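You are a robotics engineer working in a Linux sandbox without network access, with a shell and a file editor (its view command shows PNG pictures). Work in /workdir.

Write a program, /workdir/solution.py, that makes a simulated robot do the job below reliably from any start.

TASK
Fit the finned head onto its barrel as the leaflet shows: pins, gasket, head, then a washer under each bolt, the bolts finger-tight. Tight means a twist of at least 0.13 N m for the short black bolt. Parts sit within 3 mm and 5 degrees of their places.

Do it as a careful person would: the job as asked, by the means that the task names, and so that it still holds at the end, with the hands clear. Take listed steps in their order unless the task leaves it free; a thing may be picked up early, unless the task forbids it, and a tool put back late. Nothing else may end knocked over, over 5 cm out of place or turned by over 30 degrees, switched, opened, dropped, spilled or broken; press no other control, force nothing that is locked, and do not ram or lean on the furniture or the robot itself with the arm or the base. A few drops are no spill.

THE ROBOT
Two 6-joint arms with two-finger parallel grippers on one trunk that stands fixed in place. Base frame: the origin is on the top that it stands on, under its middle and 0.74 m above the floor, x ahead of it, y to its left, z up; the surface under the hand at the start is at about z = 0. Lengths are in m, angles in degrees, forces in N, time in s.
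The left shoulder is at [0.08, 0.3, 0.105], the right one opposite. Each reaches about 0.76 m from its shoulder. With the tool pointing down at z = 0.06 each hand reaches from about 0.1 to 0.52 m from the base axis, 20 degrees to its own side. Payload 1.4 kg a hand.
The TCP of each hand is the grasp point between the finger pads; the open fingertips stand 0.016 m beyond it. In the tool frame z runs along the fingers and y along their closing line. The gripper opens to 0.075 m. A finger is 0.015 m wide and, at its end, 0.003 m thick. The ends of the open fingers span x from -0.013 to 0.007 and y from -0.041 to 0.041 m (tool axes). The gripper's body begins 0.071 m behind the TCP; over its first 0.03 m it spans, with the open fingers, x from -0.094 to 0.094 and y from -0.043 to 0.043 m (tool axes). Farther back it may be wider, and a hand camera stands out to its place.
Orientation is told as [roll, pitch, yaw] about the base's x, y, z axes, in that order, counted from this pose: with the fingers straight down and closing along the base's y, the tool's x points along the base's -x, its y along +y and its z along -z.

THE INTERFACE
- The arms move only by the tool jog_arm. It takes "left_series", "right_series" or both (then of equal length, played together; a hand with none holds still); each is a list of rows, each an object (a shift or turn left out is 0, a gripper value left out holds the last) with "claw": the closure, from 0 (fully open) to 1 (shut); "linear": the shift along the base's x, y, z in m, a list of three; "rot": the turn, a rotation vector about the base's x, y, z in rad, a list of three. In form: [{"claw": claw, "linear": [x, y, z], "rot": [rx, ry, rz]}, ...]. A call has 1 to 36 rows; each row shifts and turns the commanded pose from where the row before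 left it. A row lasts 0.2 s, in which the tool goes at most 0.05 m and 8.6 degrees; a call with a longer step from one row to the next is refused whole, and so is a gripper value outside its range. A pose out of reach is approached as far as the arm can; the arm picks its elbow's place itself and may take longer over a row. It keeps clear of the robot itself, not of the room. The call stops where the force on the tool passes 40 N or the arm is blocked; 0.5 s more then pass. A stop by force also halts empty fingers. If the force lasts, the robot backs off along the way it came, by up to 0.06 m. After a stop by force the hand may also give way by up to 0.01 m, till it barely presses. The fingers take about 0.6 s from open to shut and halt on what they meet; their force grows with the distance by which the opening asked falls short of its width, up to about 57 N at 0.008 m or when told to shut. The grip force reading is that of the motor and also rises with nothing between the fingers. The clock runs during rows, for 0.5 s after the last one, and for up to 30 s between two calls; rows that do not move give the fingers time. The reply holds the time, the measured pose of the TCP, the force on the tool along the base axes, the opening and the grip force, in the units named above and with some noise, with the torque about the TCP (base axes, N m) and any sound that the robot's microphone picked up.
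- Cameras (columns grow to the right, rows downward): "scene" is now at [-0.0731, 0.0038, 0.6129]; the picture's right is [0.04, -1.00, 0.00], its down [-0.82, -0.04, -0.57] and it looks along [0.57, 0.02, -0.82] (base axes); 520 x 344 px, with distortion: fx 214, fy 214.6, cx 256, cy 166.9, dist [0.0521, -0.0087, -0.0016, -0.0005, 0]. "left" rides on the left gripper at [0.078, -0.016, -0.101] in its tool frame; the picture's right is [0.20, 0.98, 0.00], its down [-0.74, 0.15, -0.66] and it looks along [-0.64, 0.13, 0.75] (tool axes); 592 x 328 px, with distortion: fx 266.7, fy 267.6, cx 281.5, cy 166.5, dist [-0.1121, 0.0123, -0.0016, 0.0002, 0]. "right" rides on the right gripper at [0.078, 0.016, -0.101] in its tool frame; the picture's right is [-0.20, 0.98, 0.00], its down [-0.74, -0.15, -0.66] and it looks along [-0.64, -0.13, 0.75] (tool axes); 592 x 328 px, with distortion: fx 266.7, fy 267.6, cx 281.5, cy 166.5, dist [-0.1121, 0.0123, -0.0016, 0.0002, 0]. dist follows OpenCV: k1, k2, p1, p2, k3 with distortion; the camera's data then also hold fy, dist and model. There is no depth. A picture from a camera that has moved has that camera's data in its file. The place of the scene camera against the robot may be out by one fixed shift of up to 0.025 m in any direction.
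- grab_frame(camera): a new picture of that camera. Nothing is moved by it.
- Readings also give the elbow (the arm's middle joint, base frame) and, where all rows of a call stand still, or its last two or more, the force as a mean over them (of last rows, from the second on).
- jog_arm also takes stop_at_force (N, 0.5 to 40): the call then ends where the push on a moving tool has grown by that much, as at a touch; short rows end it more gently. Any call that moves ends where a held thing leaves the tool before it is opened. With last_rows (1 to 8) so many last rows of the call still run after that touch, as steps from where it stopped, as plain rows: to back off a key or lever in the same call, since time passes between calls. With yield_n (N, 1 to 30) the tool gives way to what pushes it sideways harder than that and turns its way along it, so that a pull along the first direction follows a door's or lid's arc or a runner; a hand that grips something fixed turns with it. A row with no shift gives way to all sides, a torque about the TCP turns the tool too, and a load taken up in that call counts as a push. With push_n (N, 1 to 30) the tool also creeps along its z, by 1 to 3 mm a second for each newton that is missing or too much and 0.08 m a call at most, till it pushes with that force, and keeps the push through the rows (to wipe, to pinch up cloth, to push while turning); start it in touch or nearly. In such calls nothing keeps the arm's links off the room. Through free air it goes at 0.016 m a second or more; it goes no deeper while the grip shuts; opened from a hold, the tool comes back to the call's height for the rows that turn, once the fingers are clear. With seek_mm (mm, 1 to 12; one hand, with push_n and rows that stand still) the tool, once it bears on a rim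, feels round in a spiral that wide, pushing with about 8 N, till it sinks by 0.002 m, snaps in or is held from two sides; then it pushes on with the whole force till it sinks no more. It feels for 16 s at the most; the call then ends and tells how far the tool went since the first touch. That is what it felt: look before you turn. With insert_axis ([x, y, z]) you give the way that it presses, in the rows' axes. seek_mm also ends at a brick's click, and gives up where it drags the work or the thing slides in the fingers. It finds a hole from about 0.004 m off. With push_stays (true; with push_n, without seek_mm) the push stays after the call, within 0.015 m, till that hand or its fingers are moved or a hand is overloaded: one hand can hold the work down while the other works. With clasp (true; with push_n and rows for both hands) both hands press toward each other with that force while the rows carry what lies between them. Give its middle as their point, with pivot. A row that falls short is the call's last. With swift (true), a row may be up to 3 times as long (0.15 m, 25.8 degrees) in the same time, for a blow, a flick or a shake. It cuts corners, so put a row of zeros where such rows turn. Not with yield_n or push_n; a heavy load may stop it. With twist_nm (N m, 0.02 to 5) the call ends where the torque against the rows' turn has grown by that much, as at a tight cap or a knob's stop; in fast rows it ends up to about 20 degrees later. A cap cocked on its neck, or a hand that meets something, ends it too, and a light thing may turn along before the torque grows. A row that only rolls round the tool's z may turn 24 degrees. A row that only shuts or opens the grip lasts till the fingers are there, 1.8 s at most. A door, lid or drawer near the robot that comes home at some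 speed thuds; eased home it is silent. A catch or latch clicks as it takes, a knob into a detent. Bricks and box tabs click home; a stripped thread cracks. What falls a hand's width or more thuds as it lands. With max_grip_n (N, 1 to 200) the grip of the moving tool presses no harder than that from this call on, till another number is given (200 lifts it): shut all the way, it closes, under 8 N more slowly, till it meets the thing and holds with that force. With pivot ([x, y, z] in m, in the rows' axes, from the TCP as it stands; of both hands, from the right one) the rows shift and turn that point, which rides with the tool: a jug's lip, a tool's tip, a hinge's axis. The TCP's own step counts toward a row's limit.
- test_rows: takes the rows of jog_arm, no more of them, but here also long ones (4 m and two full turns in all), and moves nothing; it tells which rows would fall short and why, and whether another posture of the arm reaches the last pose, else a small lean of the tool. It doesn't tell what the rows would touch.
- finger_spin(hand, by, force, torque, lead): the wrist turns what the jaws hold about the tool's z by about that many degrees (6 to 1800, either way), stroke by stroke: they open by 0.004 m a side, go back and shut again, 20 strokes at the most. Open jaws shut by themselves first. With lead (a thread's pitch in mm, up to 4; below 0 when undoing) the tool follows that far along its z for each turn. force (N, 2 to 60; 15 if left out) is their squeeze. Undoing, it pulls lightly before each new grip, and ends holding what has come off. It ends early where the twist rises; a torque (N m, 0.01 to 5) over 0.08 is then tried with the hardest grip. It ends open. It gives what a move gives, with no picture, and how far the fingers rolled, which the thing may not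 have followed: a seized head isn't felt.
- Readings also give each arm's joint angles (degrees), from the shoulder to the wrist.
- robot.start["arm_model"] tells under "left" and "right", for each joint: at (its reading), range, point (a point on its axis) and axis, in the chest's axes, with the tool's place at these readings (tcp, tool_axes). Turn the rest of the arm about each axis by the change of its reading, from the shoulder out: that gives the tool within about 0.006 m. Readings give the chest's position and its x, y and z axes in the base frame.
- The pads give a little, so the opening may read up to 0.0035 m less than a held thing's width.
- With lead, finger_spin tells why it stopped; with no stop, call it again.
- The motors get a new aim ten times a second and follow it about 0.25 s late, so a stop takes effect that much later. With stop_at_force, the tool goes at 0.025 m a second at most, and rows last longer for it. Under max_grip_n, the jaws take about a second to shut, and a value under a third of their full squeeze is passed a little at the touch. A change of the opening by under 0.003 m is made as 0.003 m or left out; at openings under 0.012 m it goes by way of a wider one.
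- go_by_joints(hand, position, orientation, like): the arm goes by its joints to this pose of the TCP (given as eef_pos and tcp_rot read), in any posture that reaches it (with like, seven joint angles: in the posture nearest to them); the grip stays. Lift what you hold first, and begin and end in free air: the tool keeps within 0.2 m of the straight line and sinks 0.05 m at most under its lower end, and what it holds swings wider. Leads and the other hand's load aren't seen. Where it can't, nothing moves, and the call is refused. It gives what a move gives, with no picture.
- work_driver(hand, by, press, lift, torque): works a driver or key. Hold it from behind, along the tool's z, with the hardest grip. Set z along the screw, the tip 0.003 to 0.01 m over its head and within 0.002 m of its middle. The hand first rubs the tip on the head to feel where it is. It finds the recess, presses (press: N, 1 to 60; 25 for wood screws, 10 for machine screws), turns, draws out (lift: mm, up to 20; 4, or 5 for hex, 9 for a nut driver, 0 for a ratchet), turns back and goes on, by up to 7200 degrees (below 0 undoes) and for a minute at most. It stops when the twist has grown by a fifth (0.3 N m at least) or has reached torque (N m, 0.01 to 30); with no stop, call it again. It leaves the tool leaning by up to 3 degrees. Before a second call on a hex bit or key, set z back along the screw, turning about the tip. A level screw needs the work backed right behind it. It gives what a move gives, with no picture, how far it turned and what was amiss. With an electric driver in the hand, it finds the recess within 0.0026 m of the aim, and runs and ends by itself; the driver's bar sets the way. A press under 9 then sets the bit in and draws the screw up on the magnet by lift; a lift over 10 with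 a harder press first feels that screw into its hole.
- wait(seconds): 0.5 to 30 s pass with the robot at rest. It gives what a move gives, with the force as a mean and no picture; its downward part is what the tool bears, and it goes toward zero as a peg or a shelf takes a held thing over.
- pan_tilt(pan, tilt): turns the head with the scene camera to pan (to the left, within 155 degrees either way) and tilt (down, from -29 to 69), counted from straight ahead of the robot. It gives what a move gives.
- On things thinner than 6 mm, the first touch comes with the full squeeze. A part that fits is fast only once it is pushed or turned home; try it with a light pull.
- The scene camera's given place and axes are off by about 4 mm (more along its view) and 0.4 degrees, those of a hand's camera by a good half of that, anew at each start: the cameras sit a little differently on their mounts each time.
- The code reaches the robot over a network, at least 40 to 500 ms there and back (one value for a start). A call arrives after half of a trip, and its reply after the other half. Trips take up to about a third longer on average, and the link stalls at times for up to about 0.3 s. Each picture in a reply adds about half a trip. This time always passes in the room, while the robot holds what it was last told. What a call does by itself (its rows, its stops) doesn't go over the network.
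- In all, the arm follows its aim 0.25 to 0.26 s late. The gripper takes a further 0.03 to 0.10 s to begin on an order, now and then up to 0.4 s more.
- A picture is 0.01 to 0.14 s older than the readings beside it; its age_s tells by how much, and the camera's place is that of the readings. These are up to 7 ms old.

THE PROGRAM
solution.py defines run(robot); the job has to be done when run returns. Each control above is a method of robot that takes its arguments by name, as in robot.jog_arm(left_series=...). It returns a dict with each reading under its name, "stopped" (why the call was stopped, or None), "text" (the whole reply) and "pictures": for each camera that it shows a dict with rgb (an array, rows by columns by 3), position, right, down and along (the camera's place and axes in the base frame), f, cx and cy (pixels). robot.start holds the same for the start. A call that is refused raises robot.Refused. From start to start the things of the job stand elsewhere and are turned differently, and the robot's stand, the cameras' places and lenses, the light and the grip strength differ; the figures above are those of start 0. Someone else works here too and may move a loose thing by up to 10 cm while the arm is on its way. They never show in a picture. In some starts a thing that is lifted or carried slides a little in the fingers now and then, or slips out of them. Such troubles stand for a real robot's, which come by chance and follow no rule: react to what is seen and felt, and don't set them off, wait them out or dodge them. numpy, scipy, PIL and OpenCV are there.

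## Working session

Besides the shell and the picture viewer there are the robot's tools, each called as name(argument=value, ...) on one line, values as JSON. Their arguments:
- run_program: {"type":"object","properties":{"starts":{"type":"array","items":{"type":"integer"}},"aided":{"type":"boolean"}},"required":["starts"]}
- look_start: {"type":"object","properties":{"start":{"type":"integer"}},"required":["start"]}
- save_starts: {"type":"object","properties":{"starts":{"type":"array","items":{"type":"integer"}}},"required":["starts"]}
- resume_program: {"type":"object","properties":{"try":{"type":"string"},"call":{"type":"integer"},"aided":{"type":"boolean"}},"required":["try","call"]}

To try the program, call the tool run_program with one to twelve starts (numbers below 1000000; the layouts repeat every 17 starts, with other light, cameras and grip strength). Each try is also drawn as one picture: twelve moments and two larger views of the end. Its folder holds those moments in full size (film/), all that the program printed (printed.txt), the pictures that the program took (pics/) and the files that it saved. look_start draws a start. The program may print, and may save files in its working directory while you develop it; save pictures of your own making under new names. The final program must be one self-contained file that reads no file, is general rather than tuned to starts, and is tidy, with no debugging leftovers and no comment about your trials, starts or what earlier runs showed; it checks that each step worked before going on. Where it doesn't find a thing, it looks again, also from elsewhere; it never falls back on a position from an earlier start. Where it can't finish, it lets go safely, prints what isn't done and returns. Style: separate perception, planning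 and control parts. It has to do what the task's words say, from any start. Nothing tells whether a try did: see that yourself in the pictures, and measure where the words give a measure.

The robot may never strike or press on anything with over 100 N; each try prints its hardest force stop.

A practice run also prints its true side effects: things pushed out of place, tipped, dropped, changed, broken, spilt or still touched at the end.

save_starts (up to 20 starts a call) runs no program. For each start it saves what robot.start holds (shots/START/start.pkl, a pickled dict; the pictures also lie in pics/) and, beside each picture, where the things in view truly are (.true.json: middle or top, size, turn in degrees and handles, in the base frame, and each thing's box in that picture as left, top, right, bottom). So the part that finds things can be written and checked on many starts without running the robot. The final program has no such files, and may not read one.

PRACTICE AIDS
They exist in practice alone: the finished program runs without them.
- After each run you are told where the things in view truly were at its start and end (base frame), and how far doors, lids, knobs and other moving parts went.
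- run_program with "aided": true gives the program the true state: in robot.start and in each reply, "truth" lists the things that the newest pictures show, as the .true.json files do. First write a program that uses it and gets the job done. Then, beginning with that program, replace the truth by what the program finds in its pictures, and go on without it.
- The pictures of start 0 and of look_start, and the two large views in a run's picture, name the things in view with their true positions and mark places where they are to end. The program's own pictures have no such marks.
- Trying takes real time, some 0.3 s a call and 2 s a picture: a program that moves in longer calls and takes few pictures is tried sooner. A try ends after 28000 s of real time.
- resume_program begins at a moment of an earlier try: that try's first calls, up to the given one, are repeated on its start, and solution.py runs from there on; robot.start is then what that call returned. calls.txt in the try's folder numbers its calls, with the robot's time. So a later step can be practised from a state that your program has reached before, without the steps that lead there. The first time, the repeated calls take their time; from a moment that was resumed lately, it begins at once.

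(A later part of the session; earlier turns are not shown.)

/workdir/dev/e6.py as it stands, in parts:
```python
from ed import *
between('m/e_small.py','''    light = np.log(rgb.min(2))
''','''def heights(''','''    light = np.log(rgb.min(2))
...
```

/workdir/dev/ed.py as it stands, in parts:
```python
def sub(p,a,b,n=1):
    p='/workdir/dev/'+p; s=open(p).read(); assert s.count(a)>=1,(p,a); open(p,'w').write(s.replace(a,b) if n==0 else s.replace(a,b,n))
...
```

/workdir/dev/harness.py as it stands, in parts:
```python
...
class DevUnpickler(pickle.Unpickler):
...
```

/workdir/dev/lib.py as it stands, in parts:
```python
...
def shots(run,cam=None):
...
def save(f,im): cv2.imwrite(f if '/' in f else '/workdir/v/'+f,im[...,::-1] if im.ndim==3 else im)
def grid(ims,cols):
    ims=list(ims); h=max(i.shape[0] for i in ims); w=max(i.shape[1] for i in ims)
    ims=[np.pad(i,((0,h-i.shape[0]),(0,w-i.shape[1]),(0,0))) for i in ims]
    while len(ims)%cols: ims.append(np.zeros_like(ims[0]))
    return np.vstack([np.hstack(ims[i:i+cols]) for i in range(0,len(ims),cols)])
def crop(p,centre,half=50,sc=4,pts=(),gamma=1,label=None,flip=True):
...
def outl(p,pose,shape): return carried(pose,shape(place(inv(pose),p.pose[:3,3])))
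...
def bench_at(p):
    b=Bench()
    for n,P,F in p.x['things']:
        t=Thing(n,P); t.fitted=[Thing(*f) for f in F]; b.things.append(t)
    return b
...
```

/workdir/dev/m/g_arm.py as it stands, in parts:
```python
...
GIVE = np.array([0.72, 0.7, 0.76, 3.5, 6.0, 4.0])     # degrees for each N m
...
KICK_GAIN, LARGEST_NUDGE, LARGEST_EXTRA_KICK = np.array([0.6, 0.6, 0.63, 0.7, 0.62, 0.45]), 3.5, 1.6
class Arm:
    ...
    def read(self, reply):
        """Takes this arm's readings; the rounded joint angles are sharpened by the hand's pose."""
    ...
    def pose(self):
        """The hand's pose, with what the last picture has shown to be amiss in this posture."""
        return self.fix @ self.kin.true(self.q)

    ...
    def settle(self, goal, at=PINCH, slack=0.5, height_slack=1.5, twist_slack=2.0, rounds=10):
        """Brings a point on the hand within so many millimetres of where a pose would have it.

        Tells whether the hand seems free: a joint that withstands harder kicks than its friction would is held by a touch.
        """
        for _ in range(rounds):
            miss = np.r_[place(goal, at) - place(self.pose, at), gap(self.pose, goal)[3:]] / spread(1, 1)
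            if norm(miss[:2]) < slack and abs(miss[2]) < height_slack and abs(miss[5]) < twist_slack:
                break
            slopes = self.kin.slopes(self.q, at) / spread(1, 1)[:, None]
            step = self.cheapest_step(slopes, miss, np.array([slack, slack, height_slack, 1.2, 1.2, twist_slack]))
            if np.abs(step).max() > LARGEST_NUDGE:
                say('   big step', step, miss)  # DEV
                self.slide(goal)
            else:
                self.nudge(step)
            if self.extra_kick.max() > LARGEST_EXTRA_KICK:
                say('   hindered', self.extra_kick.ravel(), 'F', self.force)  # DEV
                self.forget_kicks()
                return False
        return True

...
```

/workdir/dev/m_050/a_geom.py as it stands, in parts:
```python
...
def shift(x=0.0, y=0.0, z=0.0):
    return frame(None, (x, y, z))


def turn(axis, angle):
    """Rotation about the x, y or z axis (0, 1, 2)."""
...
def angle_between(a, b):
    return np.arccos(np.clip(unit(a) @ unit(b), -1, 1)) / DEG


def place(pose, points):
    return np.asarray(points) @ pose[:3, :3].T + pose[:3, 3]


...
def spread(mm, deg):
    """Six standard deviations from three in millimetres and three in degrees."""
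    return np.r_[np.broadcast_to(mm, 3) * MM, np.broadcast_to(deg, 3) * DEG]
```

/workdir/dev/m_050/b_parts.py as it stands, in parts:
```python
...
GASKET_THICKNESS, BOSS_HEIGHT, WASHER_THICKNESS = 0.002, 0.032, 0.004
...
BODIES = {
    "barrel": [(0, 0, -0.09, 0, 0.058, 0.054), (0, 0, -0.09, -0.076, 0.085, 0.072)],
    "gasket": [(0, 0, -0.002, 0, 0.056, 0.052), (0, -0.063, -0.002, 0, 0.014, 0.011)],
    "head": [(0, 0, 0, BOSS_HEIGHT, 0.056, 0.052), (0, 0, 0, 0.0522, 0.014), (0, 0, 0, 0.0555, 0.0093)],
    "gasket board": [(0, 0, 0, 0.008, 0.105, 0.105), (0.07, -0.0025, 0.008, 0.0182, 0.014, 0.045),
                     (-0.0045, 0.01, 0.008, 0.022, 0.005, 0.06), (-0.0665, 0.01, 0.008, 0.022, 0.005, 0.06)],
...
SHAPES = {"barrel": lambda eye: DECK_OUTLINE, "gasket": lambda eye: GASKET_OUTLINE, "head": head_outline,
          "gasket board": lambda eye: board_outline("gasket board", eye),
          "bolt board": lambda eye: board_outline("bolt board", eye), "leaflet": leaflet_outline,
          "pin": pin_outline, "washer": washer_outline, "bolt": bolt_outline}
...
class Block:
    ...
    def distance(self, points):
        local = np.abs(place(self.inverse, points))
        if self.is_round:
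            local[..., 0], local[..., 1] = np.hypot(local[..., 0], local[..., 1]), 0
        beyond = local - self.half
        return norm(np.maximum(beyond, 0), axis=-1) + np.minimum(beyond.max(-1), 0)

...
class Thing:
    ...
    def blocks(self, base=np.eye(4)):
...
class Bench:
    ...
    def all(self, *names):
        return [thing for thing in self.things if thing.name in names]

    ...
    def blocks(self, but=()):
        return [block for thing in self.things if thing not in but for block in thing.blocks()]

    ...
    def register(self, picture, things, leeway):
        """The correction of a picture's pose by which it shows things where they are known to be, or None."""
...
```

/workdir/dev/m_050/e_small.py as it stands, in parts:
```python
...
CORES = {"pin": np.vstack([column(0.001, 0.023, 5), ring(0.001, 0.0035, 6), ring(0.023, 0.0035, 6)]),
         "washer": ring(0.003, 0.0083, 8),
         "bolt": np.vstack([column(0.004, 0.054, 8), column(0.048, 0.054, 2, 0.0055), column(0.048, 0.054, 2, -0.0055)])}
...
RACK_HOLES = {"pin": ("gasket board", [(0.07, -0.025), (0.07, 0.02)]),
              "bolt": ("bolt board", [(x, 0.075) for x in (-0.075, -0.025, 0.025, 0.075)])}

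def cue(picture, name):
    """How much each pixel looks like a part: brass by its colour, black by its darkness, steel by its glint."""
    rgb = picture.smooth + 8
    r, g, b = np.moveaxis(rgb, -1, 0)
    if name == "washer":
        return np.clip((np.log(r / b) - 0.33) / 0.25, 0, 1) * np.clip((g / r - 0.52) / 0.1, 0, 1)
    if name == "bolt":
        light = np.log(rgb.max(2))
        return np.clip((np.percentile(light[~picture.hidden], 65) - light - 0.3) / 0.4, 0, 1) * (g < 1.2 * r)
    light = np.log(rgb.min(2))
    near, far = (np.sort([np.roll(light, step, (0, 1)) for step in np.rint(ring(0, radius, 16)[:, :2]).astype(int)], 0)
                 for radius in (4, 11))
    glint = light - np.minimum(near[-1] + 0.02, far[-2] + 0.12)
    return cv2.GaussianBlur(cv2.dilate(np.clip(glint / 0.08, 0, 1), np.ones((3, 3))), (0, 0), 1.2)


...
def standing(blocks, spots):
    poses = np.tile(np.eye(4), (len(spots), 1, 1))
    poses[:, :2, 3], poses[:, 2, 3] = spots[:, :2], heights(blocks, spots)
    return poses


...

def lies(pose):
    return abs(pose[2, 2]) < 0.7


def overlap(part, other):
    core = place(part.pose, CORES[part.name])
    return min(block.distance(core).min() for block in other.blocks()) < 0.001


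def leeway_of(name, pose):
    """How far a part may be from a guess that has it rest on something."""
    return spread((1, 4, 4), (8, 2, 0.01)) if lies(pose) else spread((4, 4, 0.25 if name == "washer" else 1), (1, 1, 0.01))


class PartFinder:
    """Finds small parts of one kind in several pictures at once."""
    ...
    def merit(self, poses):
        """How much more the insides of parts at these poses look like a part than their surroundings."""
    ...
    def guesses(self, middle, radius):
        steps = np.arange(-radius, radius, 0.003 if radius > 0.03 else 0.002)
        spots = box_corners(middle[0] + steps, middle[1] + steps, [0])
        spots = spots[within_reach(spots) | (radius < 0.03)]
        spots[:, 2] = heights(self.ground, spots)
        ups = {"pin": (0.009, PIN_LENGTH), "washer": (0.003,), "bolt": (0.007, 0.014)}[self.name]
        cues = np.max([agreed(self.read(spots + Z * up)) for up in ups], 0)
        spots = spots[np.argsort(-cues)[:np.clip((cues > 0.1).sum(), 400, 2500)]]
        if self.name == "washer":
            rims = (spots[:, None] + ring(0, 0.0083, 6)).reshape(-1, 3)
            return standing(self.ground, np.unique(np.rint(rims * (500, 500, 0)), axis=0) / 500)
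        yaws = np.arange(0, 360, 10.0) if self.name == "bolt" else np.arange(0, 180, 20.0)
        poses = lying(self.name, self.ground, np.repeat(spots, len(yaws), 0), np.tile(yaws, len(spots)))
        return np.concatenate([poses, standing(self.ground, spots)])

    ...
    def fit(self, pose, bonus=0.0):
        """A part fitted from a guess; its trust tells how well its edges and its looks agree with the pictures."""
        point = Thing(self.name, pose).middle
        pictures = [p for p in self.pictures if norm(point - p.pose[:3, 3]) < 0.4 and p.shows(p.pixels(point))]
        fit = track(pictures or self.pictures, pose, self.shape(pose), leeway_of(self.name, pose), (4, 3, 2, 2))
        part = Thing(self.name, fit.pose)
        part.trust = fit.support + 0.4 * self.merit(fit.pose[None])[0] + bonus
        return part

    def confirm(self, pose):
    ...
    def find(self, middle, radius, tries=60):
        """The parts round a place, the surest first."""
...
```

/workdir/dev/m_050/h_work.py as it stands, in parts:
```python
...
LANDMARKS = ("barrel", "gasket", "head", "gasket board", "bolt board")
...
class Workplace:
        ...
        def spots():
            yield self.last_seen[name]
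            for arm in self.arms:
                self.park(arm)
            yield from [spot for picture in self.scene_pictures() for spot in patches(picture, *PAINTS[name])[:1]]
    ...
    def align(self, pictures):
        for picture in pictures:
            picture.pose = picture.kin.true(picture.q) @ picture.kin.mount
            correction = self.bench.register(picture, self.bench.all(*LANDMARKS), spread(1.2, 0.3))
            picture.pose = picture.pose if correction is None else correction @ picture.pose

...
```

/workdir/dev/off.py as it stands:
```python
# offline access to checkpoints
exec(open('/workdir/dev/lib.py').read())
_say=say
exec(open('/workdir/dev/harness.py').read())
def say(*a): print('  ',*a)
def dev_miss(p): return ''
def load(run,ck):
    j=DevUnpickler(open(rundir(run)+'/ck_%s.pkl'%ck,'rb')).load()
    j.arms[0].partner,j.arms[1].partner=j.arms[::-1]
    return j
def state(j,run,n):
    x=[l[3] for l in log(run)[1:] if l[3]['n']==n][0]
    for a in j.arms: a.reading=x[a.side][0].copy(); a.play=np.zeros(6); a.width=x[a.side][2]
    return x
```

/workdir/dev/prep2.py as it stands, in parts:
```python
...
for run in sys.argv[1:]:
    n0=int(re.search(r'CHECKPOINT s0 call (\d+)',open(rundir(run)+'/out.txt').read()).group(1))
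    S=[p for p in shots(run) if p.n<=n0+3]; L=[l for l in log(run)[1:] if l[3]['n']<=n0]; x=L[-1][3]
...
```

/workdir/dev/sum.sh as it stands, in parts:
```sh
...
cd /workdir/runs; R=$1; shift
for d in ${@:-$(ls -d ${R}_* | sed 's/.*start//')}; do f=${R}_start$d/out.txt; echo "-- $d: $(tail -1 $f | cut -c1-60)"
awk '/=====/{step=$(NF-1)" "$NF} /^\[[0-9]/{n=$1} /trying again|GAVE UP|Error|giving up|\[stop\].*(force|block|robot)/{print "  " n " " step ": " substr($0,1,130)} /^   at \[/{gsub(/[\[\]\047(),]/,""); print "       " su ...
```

```bash
cd /workdir/dev; cat > t1.py <<'EOF'
exec(open('off.py').read())
import os,collections
H=collections.defaultdict(list)
for d in sorted(glob.glob('../runs/050_start*')+glob.glob('../runs/04[6-9]_start*')):
    for f in glob.glob(d+'/ck_s*.pkl'):
        try: j=DevUnpickler(open(f,'rb')).load()
        except Exception as e: continue
        s=int(f.split('_s')[-1][:-4])
        m=max(a.extra_kick.max() for a in j.arms); H[s].append(m)
        if m>1.25: print(d[8:],s,[a.extra_kick.round(1).tolist() for a in j.arms if a.extra_kick.max()==m])
for s in sorted(H): print(s,len(H[s]),np.percentile(H[s],[50,90,100]))
EOF
python3 t1.py
```

```text
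046_start56 10 [[[0.0, -1.0, 1.5, -0.9, 0.0, -0.0], [0.0, 0.3, -0.7, 0.8, -0.3, -0.4]]]
046_start65 8 [[[0.0, -0.0, 0.8, -0.4, 0.0, 0.1], [0.0, 0.2, -0.4, 1.4, 0.0, -0.1]]]
046_start65 4 [[[0.0, -0.2, 1.1, -1.1, -0.2, -0.0], [0.0, -0.0, -0.4, 1.3, 0.2, -0.2]]]
047_start87 4 [[[0.0, -0.5, 0.8, -1.5, 0.3, -0.2], [0.0, 0.2, -0.4, 2.2, 0.1, -0.2]]]
047_start87 5 [[[0.0, -0.2, 1.8, -0.6, -0.0, -0.3], [0.0, 0.4, -0.9, 0.7, 0.0, -0.0]]]
047_start88 16 [[[-0.4, 0.3, -1.1, 1.5, 0.2, -0.9], [0.7, -1.0, 2.1, -1.3, -0.1, 0.5]]]
047_start88 14 [[[0.2, 0.3, -0.7, 1.1, -0.1, -0.6], [-0.0, -1.3, 1.9, -0.7, -0.0, 0.6]]]
047_start88 15 [[[0.1, -0.1, -0.8, 1.3, -0.1, -0.7], [0.2, -0.4, 1.5, -0.8, 0.0, 0.6]]]
047_start89 8 [[[0.0, 2.4, 0.0, 3.7, 0.0, -0.1], [-0.0, -0.1, 0.0, -1.8, 0.3, 0.3]]]
047_start89 7 [[[0.0, 0.1, 0.0, 2.3, 0.0, -0.0], [-0.0, -0.1, 0.0, -1.0, 1.1, -0.2]]]
047_start92 9 [[[0.3, -0.3, 0.0, -1.1, 0.2, -0.4], [0.2, -0.1, 0.0, 1.3, 0.9, 0.1]]]
047_start94 8 [[[0.0, 1.3, 0.0, 0.9, -0.4, 0.0], [0.1, -0.5, 0.0, -0.1, 0.4, -0.2]]]
047_start95 9 [[[0.0, -0.6, 0.8, -0.7, -0.0, -0.0], [0.0, 0.9, -0.4, 1.3, 0.0, -0.2]]]
047_start95 15 [[[0.3, -1.1, 1.9, -0.2, 0.1, 0.7], [-0.9, 0.7, -1.0, 0.5, -0.1, -0.7]]]
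047_start96 16 [[[0.1, 0.1, -0.4, 1.3, 0.1, 0.2], [-0.4, -0.5, 0.8, -0.6, 0.1, -0.2]]]
047_start96 5 [[[-0.0, 1.4, 0.0, -0.0, -0.0, 0.2], [0.0, 0.2, 0.0, 1.5, 0.8, 0.0]]]
047_start96 6 [[[-0.0, 1.4, 0.0, 0.1, 0.0, -0.1], [0.0, 0.1, 0.0, 0.9, 0.2, -0.1]]]
047_start99 16 [[[-0.4, -0.2, 1.3, -1.2, -0.4, -0.6], [0.7, 0.4, -0.6, 1.4, 0.1, 0.3]]]
047_start99 15 [[[-0.7, -0.1, 0.8, -1.3, -0.2, -0.6], [0.4, 0.0, -0.4, 1.7, 0.0, -0.0]]]
048_start102 4 [[[0.0, -0.1, 0.0, -0.4, -0.1, 0.1], [0.0, 0.1, 0.0, 1.3, -0.1, -0.0]]]
050_start121 16 [[[0.1, -0.8, 1.7, -0.9, 0.1, -0.3], [-0.3, 0.2, -0.7, 0.3, -0.2, 0.1]]]
050_start121 7 [[[-0.0, 1.7, 0.0, 0.4, 0.7, -0.1], [0.0, 0.2, 0.0, 0.0, 0.1, -0.2]]]
050_start123 4 [[[0.0, 0.0, 0.0, -0.6, 0.1, -0.2], [0.0, -0.1, 0.0, 1.3, -0.1, 0.1]]]
0 58 [0. 0. 0.]
1 58 [0.17 0.34 0.54]
2 57 [0.18 0.39 0.59]
3 55 [0.29 0.54 0.78]
4 42 [0.54 1.21 2.22]
5 36 [0.28 0.62 1.8 ]
6 36 [0.29 0.73 1.39]
7 36 [0.27 0.8  2.29]
8 35 [0.32 1.17 3.73]
9 34 [0.28 0.77 1.32]
10 34 [0.29 0.93 1.49]
11 33 [0.22 0.55 0.64]
12 31 [0.31 0.74 0.94]
13 31 [0.35 0.59 0.75]
14 31 [0.53 0.92 1.91]
15 31 [0.63 1.16 1.93]
16 31 [0.62 1.33 2.15]
```

```bash
cd /workdir/dev; python3 - <<'EOF'
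from ed import *
sub('m/g_arm.py','''            if self.extra_kick.max() > LARGEST_EXTRA_KICK:''','''            if self.extra_kick.max() > LARGEST_EXTRA_KICK + np.abs(GIVE * self.load(self.q)).max() / 2:''',1)
sub('m/e_small.py','''    core = place(part.pose, CORES[part.name])
    return min(block.distance(core).min() for block in other.blocks()) < 0.001''','''    """Whether a part would be in another one, or right on top of it."""
    core = place(part.pose, CORES[part.name])
    return min(block.distance(np.vstack([core, core - 0.003 * Z])).min() for block in other.blocks()) < 0.001''',1)
EOF
rm -f ../v/a.png; cat > t1.py <<'EOF'
exec(open('off.py').read())
S=[p for p in shots('050_start116') if p.n>372 and p.cam!='scene']
ims=[]
for p in S:
    W=[o for o in p.truth or [] if o['name']=='thick washer' and 'yaw' in o and o['centre'][1]>0.25]
    if W and norm(p.pose[:3,3]-W[0]['centre'])<0.33:
        print(p.n,W[0]['centre'],W[0]['tilt'],W[0]['yaw'],end=' | ')
        ims.append(crop(p,W[0]['centre'],(30,25),4))
save('a.png',grid(ims[:24],6))
EOF
python3 t1.py
```

```text
379 [0.404, 0.293, 0.016] 142 87.0 | 385 [0.404, 0.293, 0.016] 142 87.0 | 387 [0.404, 0.293, 0.016] 142 87.0 | 401 [0.404, 0.293, 0.016] 142 87.0 | 405 [0.404, 0.293, 0.016] 142 87.0 | 407 [0.404, 0.293, 0.016] 142 87.0 | 409 [0.404, 0.293, 0.016] 142 87.0 | 411 [0.404, 0.293, 0.016] 142 87.0 | 423 [0.404, 0.293, 0.016] 142 87.0 | 430 [0.404, 0.293, 0.016] 142 87.0 | 432 [0.404, 0.293, 0.016] 142 87.0 | 440 [0.404, 0.293, 0.016] 142 87.0 | 442 [0.404, 0.293, 0.016] 142 87.0 | 452 [0.415, 0.299, 0.019] 90 50.0 | 454 [0.415, 0.299, 0.019] 90 50.0 | 456 [0.415, 0.299, 0.019] 90 50.0 | 458 [0.415, 0.299, 0.019] 90 50.0 | 460 [0.415, 0.299, 0.019] 90 50.0 | 462 [0.415, 0.299, 0.019] 90 50.0 | 464 [0.415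, 0.299, 0.019] 90 50.0 | 466 [0.415, 0.299, 0.019] 90 50.0 | 468 [0.415, 0.299, 0.019] 90 50.0 | 470 [0.415, 0.299, 0.019] 90 50.0 | 472 [0.415, 0.299, 0.019] 90 50.0 | 478 [0.415, 0.299, 0.019] 90 50.0 | 480 [0.415, 0.299, 0.019] 90 50.0 | 484 [0.415, 0.299, 0.019] 90 50.0 | 486 [0.415, 0.299, 0.019] 90 50.0 | 488 [0.415, 0.299, 0.019] 90 50.0 | 490 [0.415, 0.299, 0.019] 90 50.0 | 492 [0.415, 0.299, 0.019] 90 50.0 | 498 [0.415, 0.299, 0.019] 90 50.0 | 504 [0.415, 0.299, 0.019] 90 50.0 | 512 [0.415, 0.299, 0.019] 90 50.0 | 550 [0.415, 0.299, 0.019] 90 50.0 | 552 [0.415, 0.299, 0.019] 90 50.0 | 554 [0.415, 0.299, 0.019] 90 50.0 | 556 [0.415, 0.299, 0.019] 90 50.0 | 558 [0.415, 0.299, 0.019] 90 50.0 | 560 [0.415, 0.299, 0.019] 90 50.0 | 562 [0.415, 0.299, 0.019] 90 50.0 | 564 [0.415, 0.299, 0.019] 90 50.0 | 566 [0.415, 0.299, 0.019] 90 50.0 | 568 [0.415, 0.299, 0.019] 90 50.0 | 570 [0.415, 0.299, 0.019] 90 50.0 | 576 [0.415, 0.299, 0.019] 90 50.0 | 580 [0.415, 0.299, 0.019] 90 50.0 | 582 [0.415, 0.299, 0.019] 90 50.0 | 586 [0.415, 0.299, 0.019] 90 50.0 | 588 [0.415, 0.299, 0.019] 90 50.0 | 590 [0.415, 0.299, 0.019] 90 50.0 | 592 [0.415, 0.299, 0.019] 90 50.0 | 594 [0.415, 0.299, 0.019] 90 50.0 | 604 [0.415, 0.299, 0.019] 90 50.0 | 608 [0.415, 0.299, 0.019] 90 50.0 | 
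```

View /workdir/v/a.png

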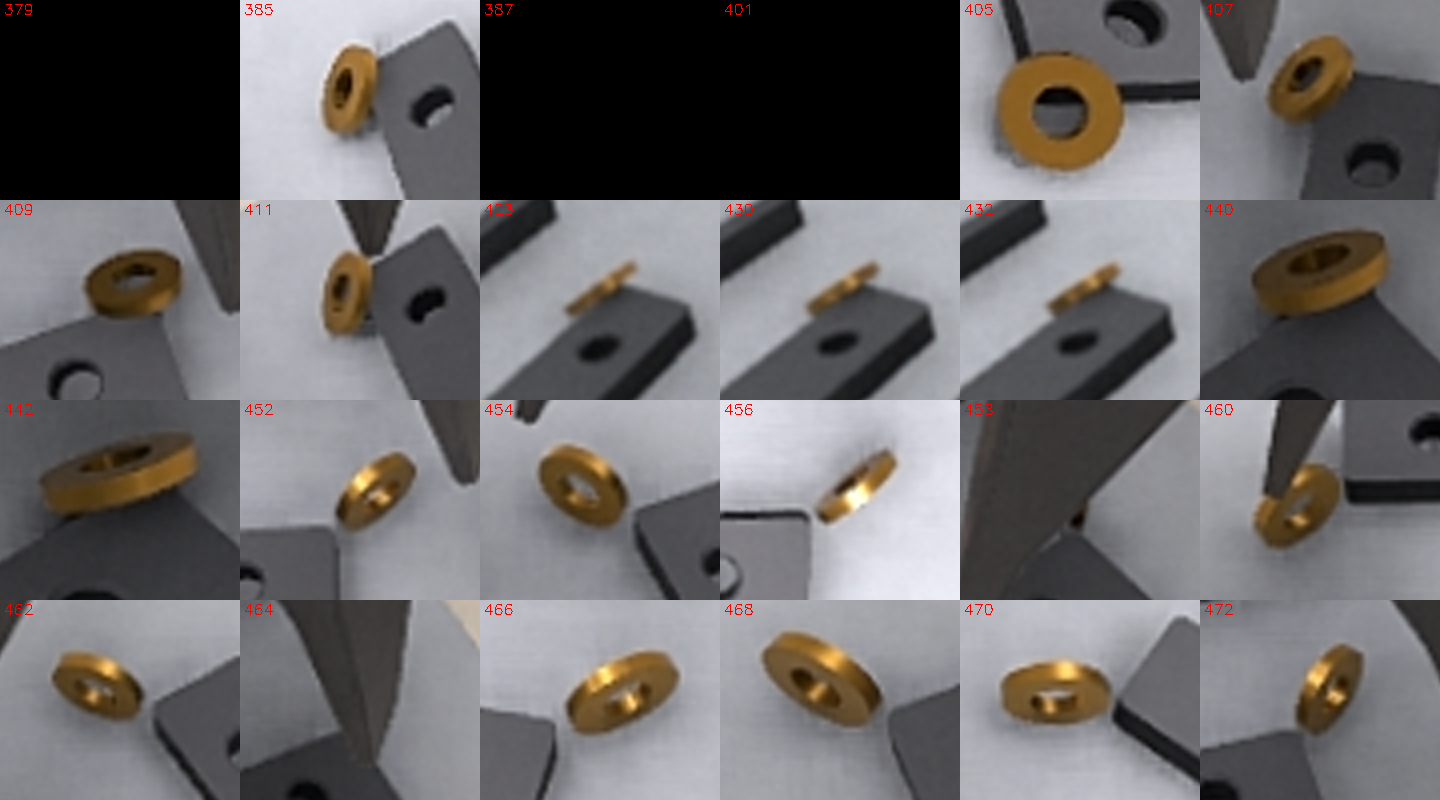

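```bash
cd /workdir/dev; python3 - <<'EOF'
from ed import *
sub('m/e_small.py','''def lies(pose):
    return abs(pose[2, 2]) < 0.7
''','''def leaning(blocks, spots):
    """Poses in which a washer leans on something or stands on its edge, with its middle over these spots."""
    poses = []
    for tilt, yaw in itertools.product((25, 45, 65, 88), range(0, 360, 24)):
        pose = turn(2, yaw) @ turn(1, tilt) @ shift(0, 0, -WASHER_THICKNESS / 2)
        foot = place(pose, BODIES["washer"][0][4] * X)
        poses.append(shift(*-foot) @ pose + standing(blocks, spots + foot) - np.eye(4))
    return np.concatenate(poses)


def lies(pose):
    return abs(pose[2, 2]) < 0.7


def is_level(pose):
    return abs(pose[2, 2]) > 0.98
''',1)
sub('m/e_small.py','''    return spread((1, 4, 4), (8, 2, 0.01)) if lies(pose) else spread((4, 4, 0.25 if name == "washer" else 1), (1, 1, 0.01))''',
'''    if name == "washer":
        return spread((4, 4, 0.25), (1, 1, 0.01)) if is_level(pose) else spread(2.5, (8, 8, 0.01))
    return spread((1, 4, 4), (8, 2, 0.01)) if lies(pose) else spread((4, 4, 1), (1, 1, 0.01))''',1)
sub('m/e_small.py','''"washer": (0.003,), "bolt"''','''"washer": (0.003, 0.012), "bolt"''',1)
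sub('m/e_small.py','''            return standing(self.ground, np.unique(np.rint(rims * (500, 500, 0)), axis=0) / 500)
''','''            fine, coarse = (np.unique(np.rint(points * (1, 1, 0) / step), axis=0) * step
                            for points, step in ((rims, 0.002), (rims[:2400], 0.004)))
            return np.concatenate([standing(self.ground, fine), leaning(self.ground, coarse)])
''',1)
sub('m/e_small.py','''        part.trust = fit.support + 0.4 * self.merit(fit.pose[None])[0] + bonus
''','''        part.trust = fit.support + 0.4 * self.merit(fit.pose[None])[0] + bonus
        part.trust -= 0.12 * (self.name == "washer" and not is_level(fit.pose))
''',1)
EOF
cat > t1.py <<'EOF'
exec(open('off.py').read())
A=[p for p in shots('050_start116') if p.cam!='scene']
ims=[]
for ns in ((405,407,409,411),(452,454,456,458),(460,462,464,466),(550,552,554,556),(381,383,385,387)):
    S=[p for p in A if p.n in ns]; B=bench_at(S[-1]); B.things=[t for t in B.things if t.name!='washer']
    for p in S:
        c=B.register(p,B.all(*LANDMARKS),spread(1.2,.3)); p.pose=p.pose if c is None else c@p.pose
    t=time.time(); F=PartFinder('washer',S,B).find(np.array([.38,.25,0]),.2)
    print(ns,'%.1fs'%(time.time()-t),[('%.2f'%f.trust,(f.middle*1e3).round(1).tolist(),round(angle_between(f.pose[:3,2],Z))) for f in F[:3]])
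    ims+=[crop(p,F[0].middle,(30,25),4,[outl(p,F[0].pose,SHAPES['washer'])]) for p in S]
save('a.png',grid(ims,4))
EOF
rm -f ../v/a.png; OMP_NUM_THREADS=1 python3 t1.py
```

```text
(405, 407, 409, 411) 1.3s [('0.99', [407.7, 296.2, 16.1], 37), ('0.62', [332.6, 55.1, 12.4], 61), ('0.42', [333.6, 131.2, 13.8], 62)]
(452, 454, 456, 458) 1.3s [('0.90', [419.4, 301.6, 19.9], 89), ('0.17', [337.3, 140.4, 23.8], 46), ('0.17', [327.6, 132.0, 11.2], 88)]
(460, 462, 464, 466) 1.2s [('0.88', [420.1, 301.9, 19.6], 90), ('0.34', [336.1, 131.5, 11.2], 85), ('0.30', [413.3, 277.5, 9.9], 0)]
(550, 552, 554, 556) 1.4s [('0.94', [419.5, 301.8, 19.7], 89), ('0.66', [336.1, 128.1, 12.1], 69), ('0.53', [335.7, 104.1, 12.1], 67)]
(381, 383, 385, 387) 1.4s [('0.69', [408.2, 297.3, 15.1], 37), ('0.46', [335.2, 96.7, 2.0], 0), ('0.43', [334.6, 75.8, 2.0], 0)]
```

View /workdir/v/a.png

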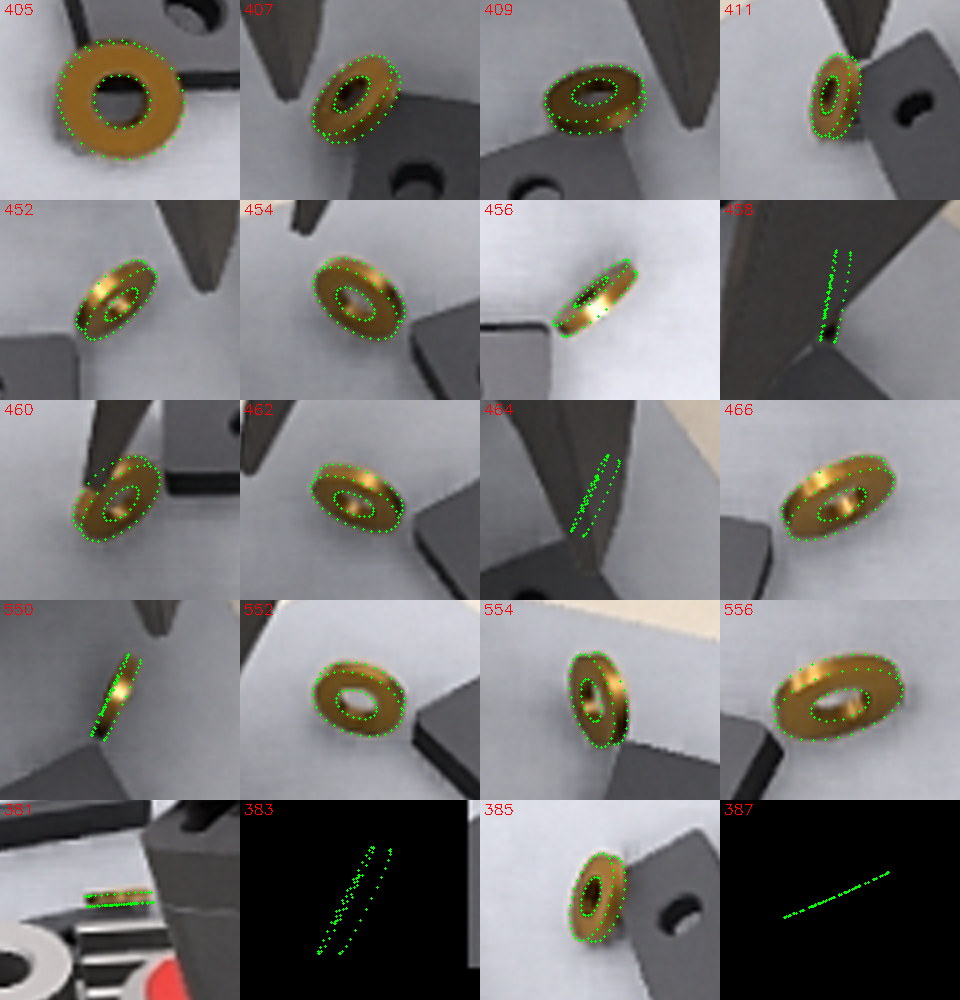

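```bash
cd /workdir/dev; python3 - <<'EOF'
from ed import *
sub('m/e_small.py','''        part.trust -= 0.12 * (self.name == "washer" and not is_level(fit.pose))
''','''        if self.name == "washer" and not is_level(fit.pose):
            is_sunk = min(block.distance(place(fit.pose, CORES["washer"])).min() for block in self.ground) < 0
            part.trust -= 0.37 if is_sunk else 0.12
''',1)
EOF
OMP_NUM_THREADS=1 python3 t1.py
cat > t3.py <<'EOF'
exec(open('off.py').read())
import os
for d in sorted(glob.glob('../runs/050_start*')+glob.glob('../runs/047_start*')):
    r=os.path.basename(d); n0=[int(l.split()[-1]) for l in open(d+'/out.txt') if 'CHECKPOINT s0' in l][0]
    j=load(r,'s0'); S=[p for p in shots(r,'right') if 12<p.n<n0]
    for p in S: p.kin=j.arms[1].kin
    j.align(S); W=j.bench.all('washer'); j.bench.things=[t for t in j.bench.things if t.name not in('washer','bolt')]
    t=time.time(); F=PartFinder('washer',S,j.bench).find(j.bench['bolt board'].pose[:3,3],.26)
    print(r[9:],'%.1fs'%(time.time()-t),' '.join('%.2f/%d/%.1f'%(f.trust,angle_between(f.pose[:3,2],Z),min(norm(f.middle-w.middle) for w in W)*1e3) for f in F[:6]),flush=True)
EOF
OMP_NUM_THREADS=1 python3 t3.py | grep -v register
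```

```text
(405, 407, 409, 411) 1.4s [('0.99', [407.7, 296.2, 16.1], 37), ('0.38', [328.5, 80.3, 11.6], 82), ('0.37', [332.6, 55.1, 12.4], 61)]
(452, 454, 456, 458) 1.3s [('0.90', [419.4, 301.6, 19.9], 89), ('0.17', [337.3, 140.4, 23.8], 46), ('0.17', [327.6, 132.0, 11.2], 88)]
(460, 462, 464, 466) 1.3s [('0.88', [420.1, 301.9, 19.6], 90), ('0.30', [413.3, 277.5, 9.9], 0), ('0.26', [336.2, 127.6, 2.0], 0)]
(550, 552, 554, 556) 1.5s [('0.94', [419.5, 301.8, 19.7], 89), ('0.42', [336.0, 139.3, 12.0], 99), ('0.31', [335.6, 111.6, 12.5], 69)]
(381, 383, 385, 387) 1.4s [('0.69', [408.2, 297.3, 15.1], 37), ('0.46', [335.2, 96.7, 2.0], 0), ('0.43', [334.6, 75.8, 2.0], 0)]
85 1.8s 1.22/0/0.0 1.18/0/0.0 1.17/0/0.0 1.12/0/0.0 0.73/0/8.5 0.35/45/65.6
86 1.7s 1.20/0/0.0 1.17/0/0.0 1.14/2/0.1 1.14/2/0.3 0.62/0/8.7 0.32/89/88.5
87 1.5s 1.16/1/0.1 1.16/0/0.0 1.13/3/0.1 1.09/0/0.0 0.70/0/9.1 0.35/88/287.8
88 1.6s 1.18/0/0.0 1.14/3/0.3 1.14/4/0.3 1.12/0/0.0 0.24/0/22.7 0.10/43/19.4
89 1.6s 1.18/1/0.2 1.15/0/0.0 1.13/1/0.1 1.13/0/0.0 0.64/0/9.6 0.28/57/25.3
90 1.8s 1.15/0/0.0 1.14/0/0.0 1.11/4/0.3 1.07/0/0.0 0.34/48/66.7 0.30/62/106.5
91 1.6s 1.18/1/0.3 1.16/0/0.0 1.13/0/0.0 1.12/3/0.1 0.60/0/9.2 0.53/0/9.7
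92 2.3s 1.21/0/0.3 1.20/2/0.5 1.19/1/0.4 1.14/4/0.4 0.39/82/250.0 0.28/63/239.3
94 2.3s 1.24/0/0.3 1.22/1/0.3 1.21/2/0.4 1.18/3/0.4 0.69/0/9.6 0.59/0/9.5
95 2.1s 1.19/0/0.4 1.17/3/0.4 1.15/0/0.4 1.14/0/0.4 0.30/0/313.5 0.30/88/277.1
96 1.9s 1.15/3/0.4 1.13/0/0.0 1.12/3/0.1 1.11/3/0.6 0.62/0/9.3 0.60/0/9.8
99 1.8s 1.18/3/0.1 1.17/3/0.1 1.14/1/0.1 1.11/0/0.0 0.22/59/51.1 -0.02/25/276.6
105 1.7s 1.17/0/0.0 1.16/0/0.0 1.14/0/0.0 1.12/0/0.0 0.74/0/9.1 0.24/0/21.7
112 2.0s 1.18/2/0.4 1.17/1/0.4 1.15/5/0.7 1.10/0/0.3 0.66/0/8.7 0.23/48/22.3
114 1.8s 1.16/4/0.3 1.15/2/0.1 1.15/0/0.0 1.14/1/0.2 0.60/0/8.8 0.56/0/8.6
115 1.7s 1.19/2/0.5 1.19/0/0.0 1.17/0/0.0 1.02/0/0.0 0.73/0/8.5 0.71/0/9.2
116 1.8s 1.20/0/0.3 1.17/3/0.1 1.15/2/0.2 1.12/0/0.2 0.61/0/9.8 0.54/0/10.5
117 2.1s 1.21/1/0.2 1.18/0/0.1 1.14/6/0.4 1.11/0/0.1 0.39/85/79.6 0.27/44/120.6
118 1.7s 1.18/0/0.0 1.15/0/0.0 1.11/0/0.2 1.09/0/0.0 0.25/0/21.4 0.21/0/23.7
119 1.8s 1.20/5/0.4 1.15/0/0.0 1.14/0/0.0 1.13/3/0.1 0.81/0/8.9 0.37/65/107.1
120 2.2s 1.22/0/0.1 1.22/1/0.1 1.18/1/0.1 1.17/1/0.1 0.52/0/10.5 0.32/89/89.3
121 1.8s 1.18/2/0.4 1.16/5/0.2 1.15/1/0.1 1.13/0/0.0 0.72/0/9.2 0.51/0/9.2
123 1.9s 1.16/1/0.5 1.14/2/0.1 1.13/0/0.0 1.12/2/0.4 0.61/0/9.0 0.59/0/9.3
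124 2.2s 1.20/2/0.2 1.17/0/0.1 1.16/1/0.1 1.13/1/0.2 0.26/0/25.7 0.21/90/22.4
```

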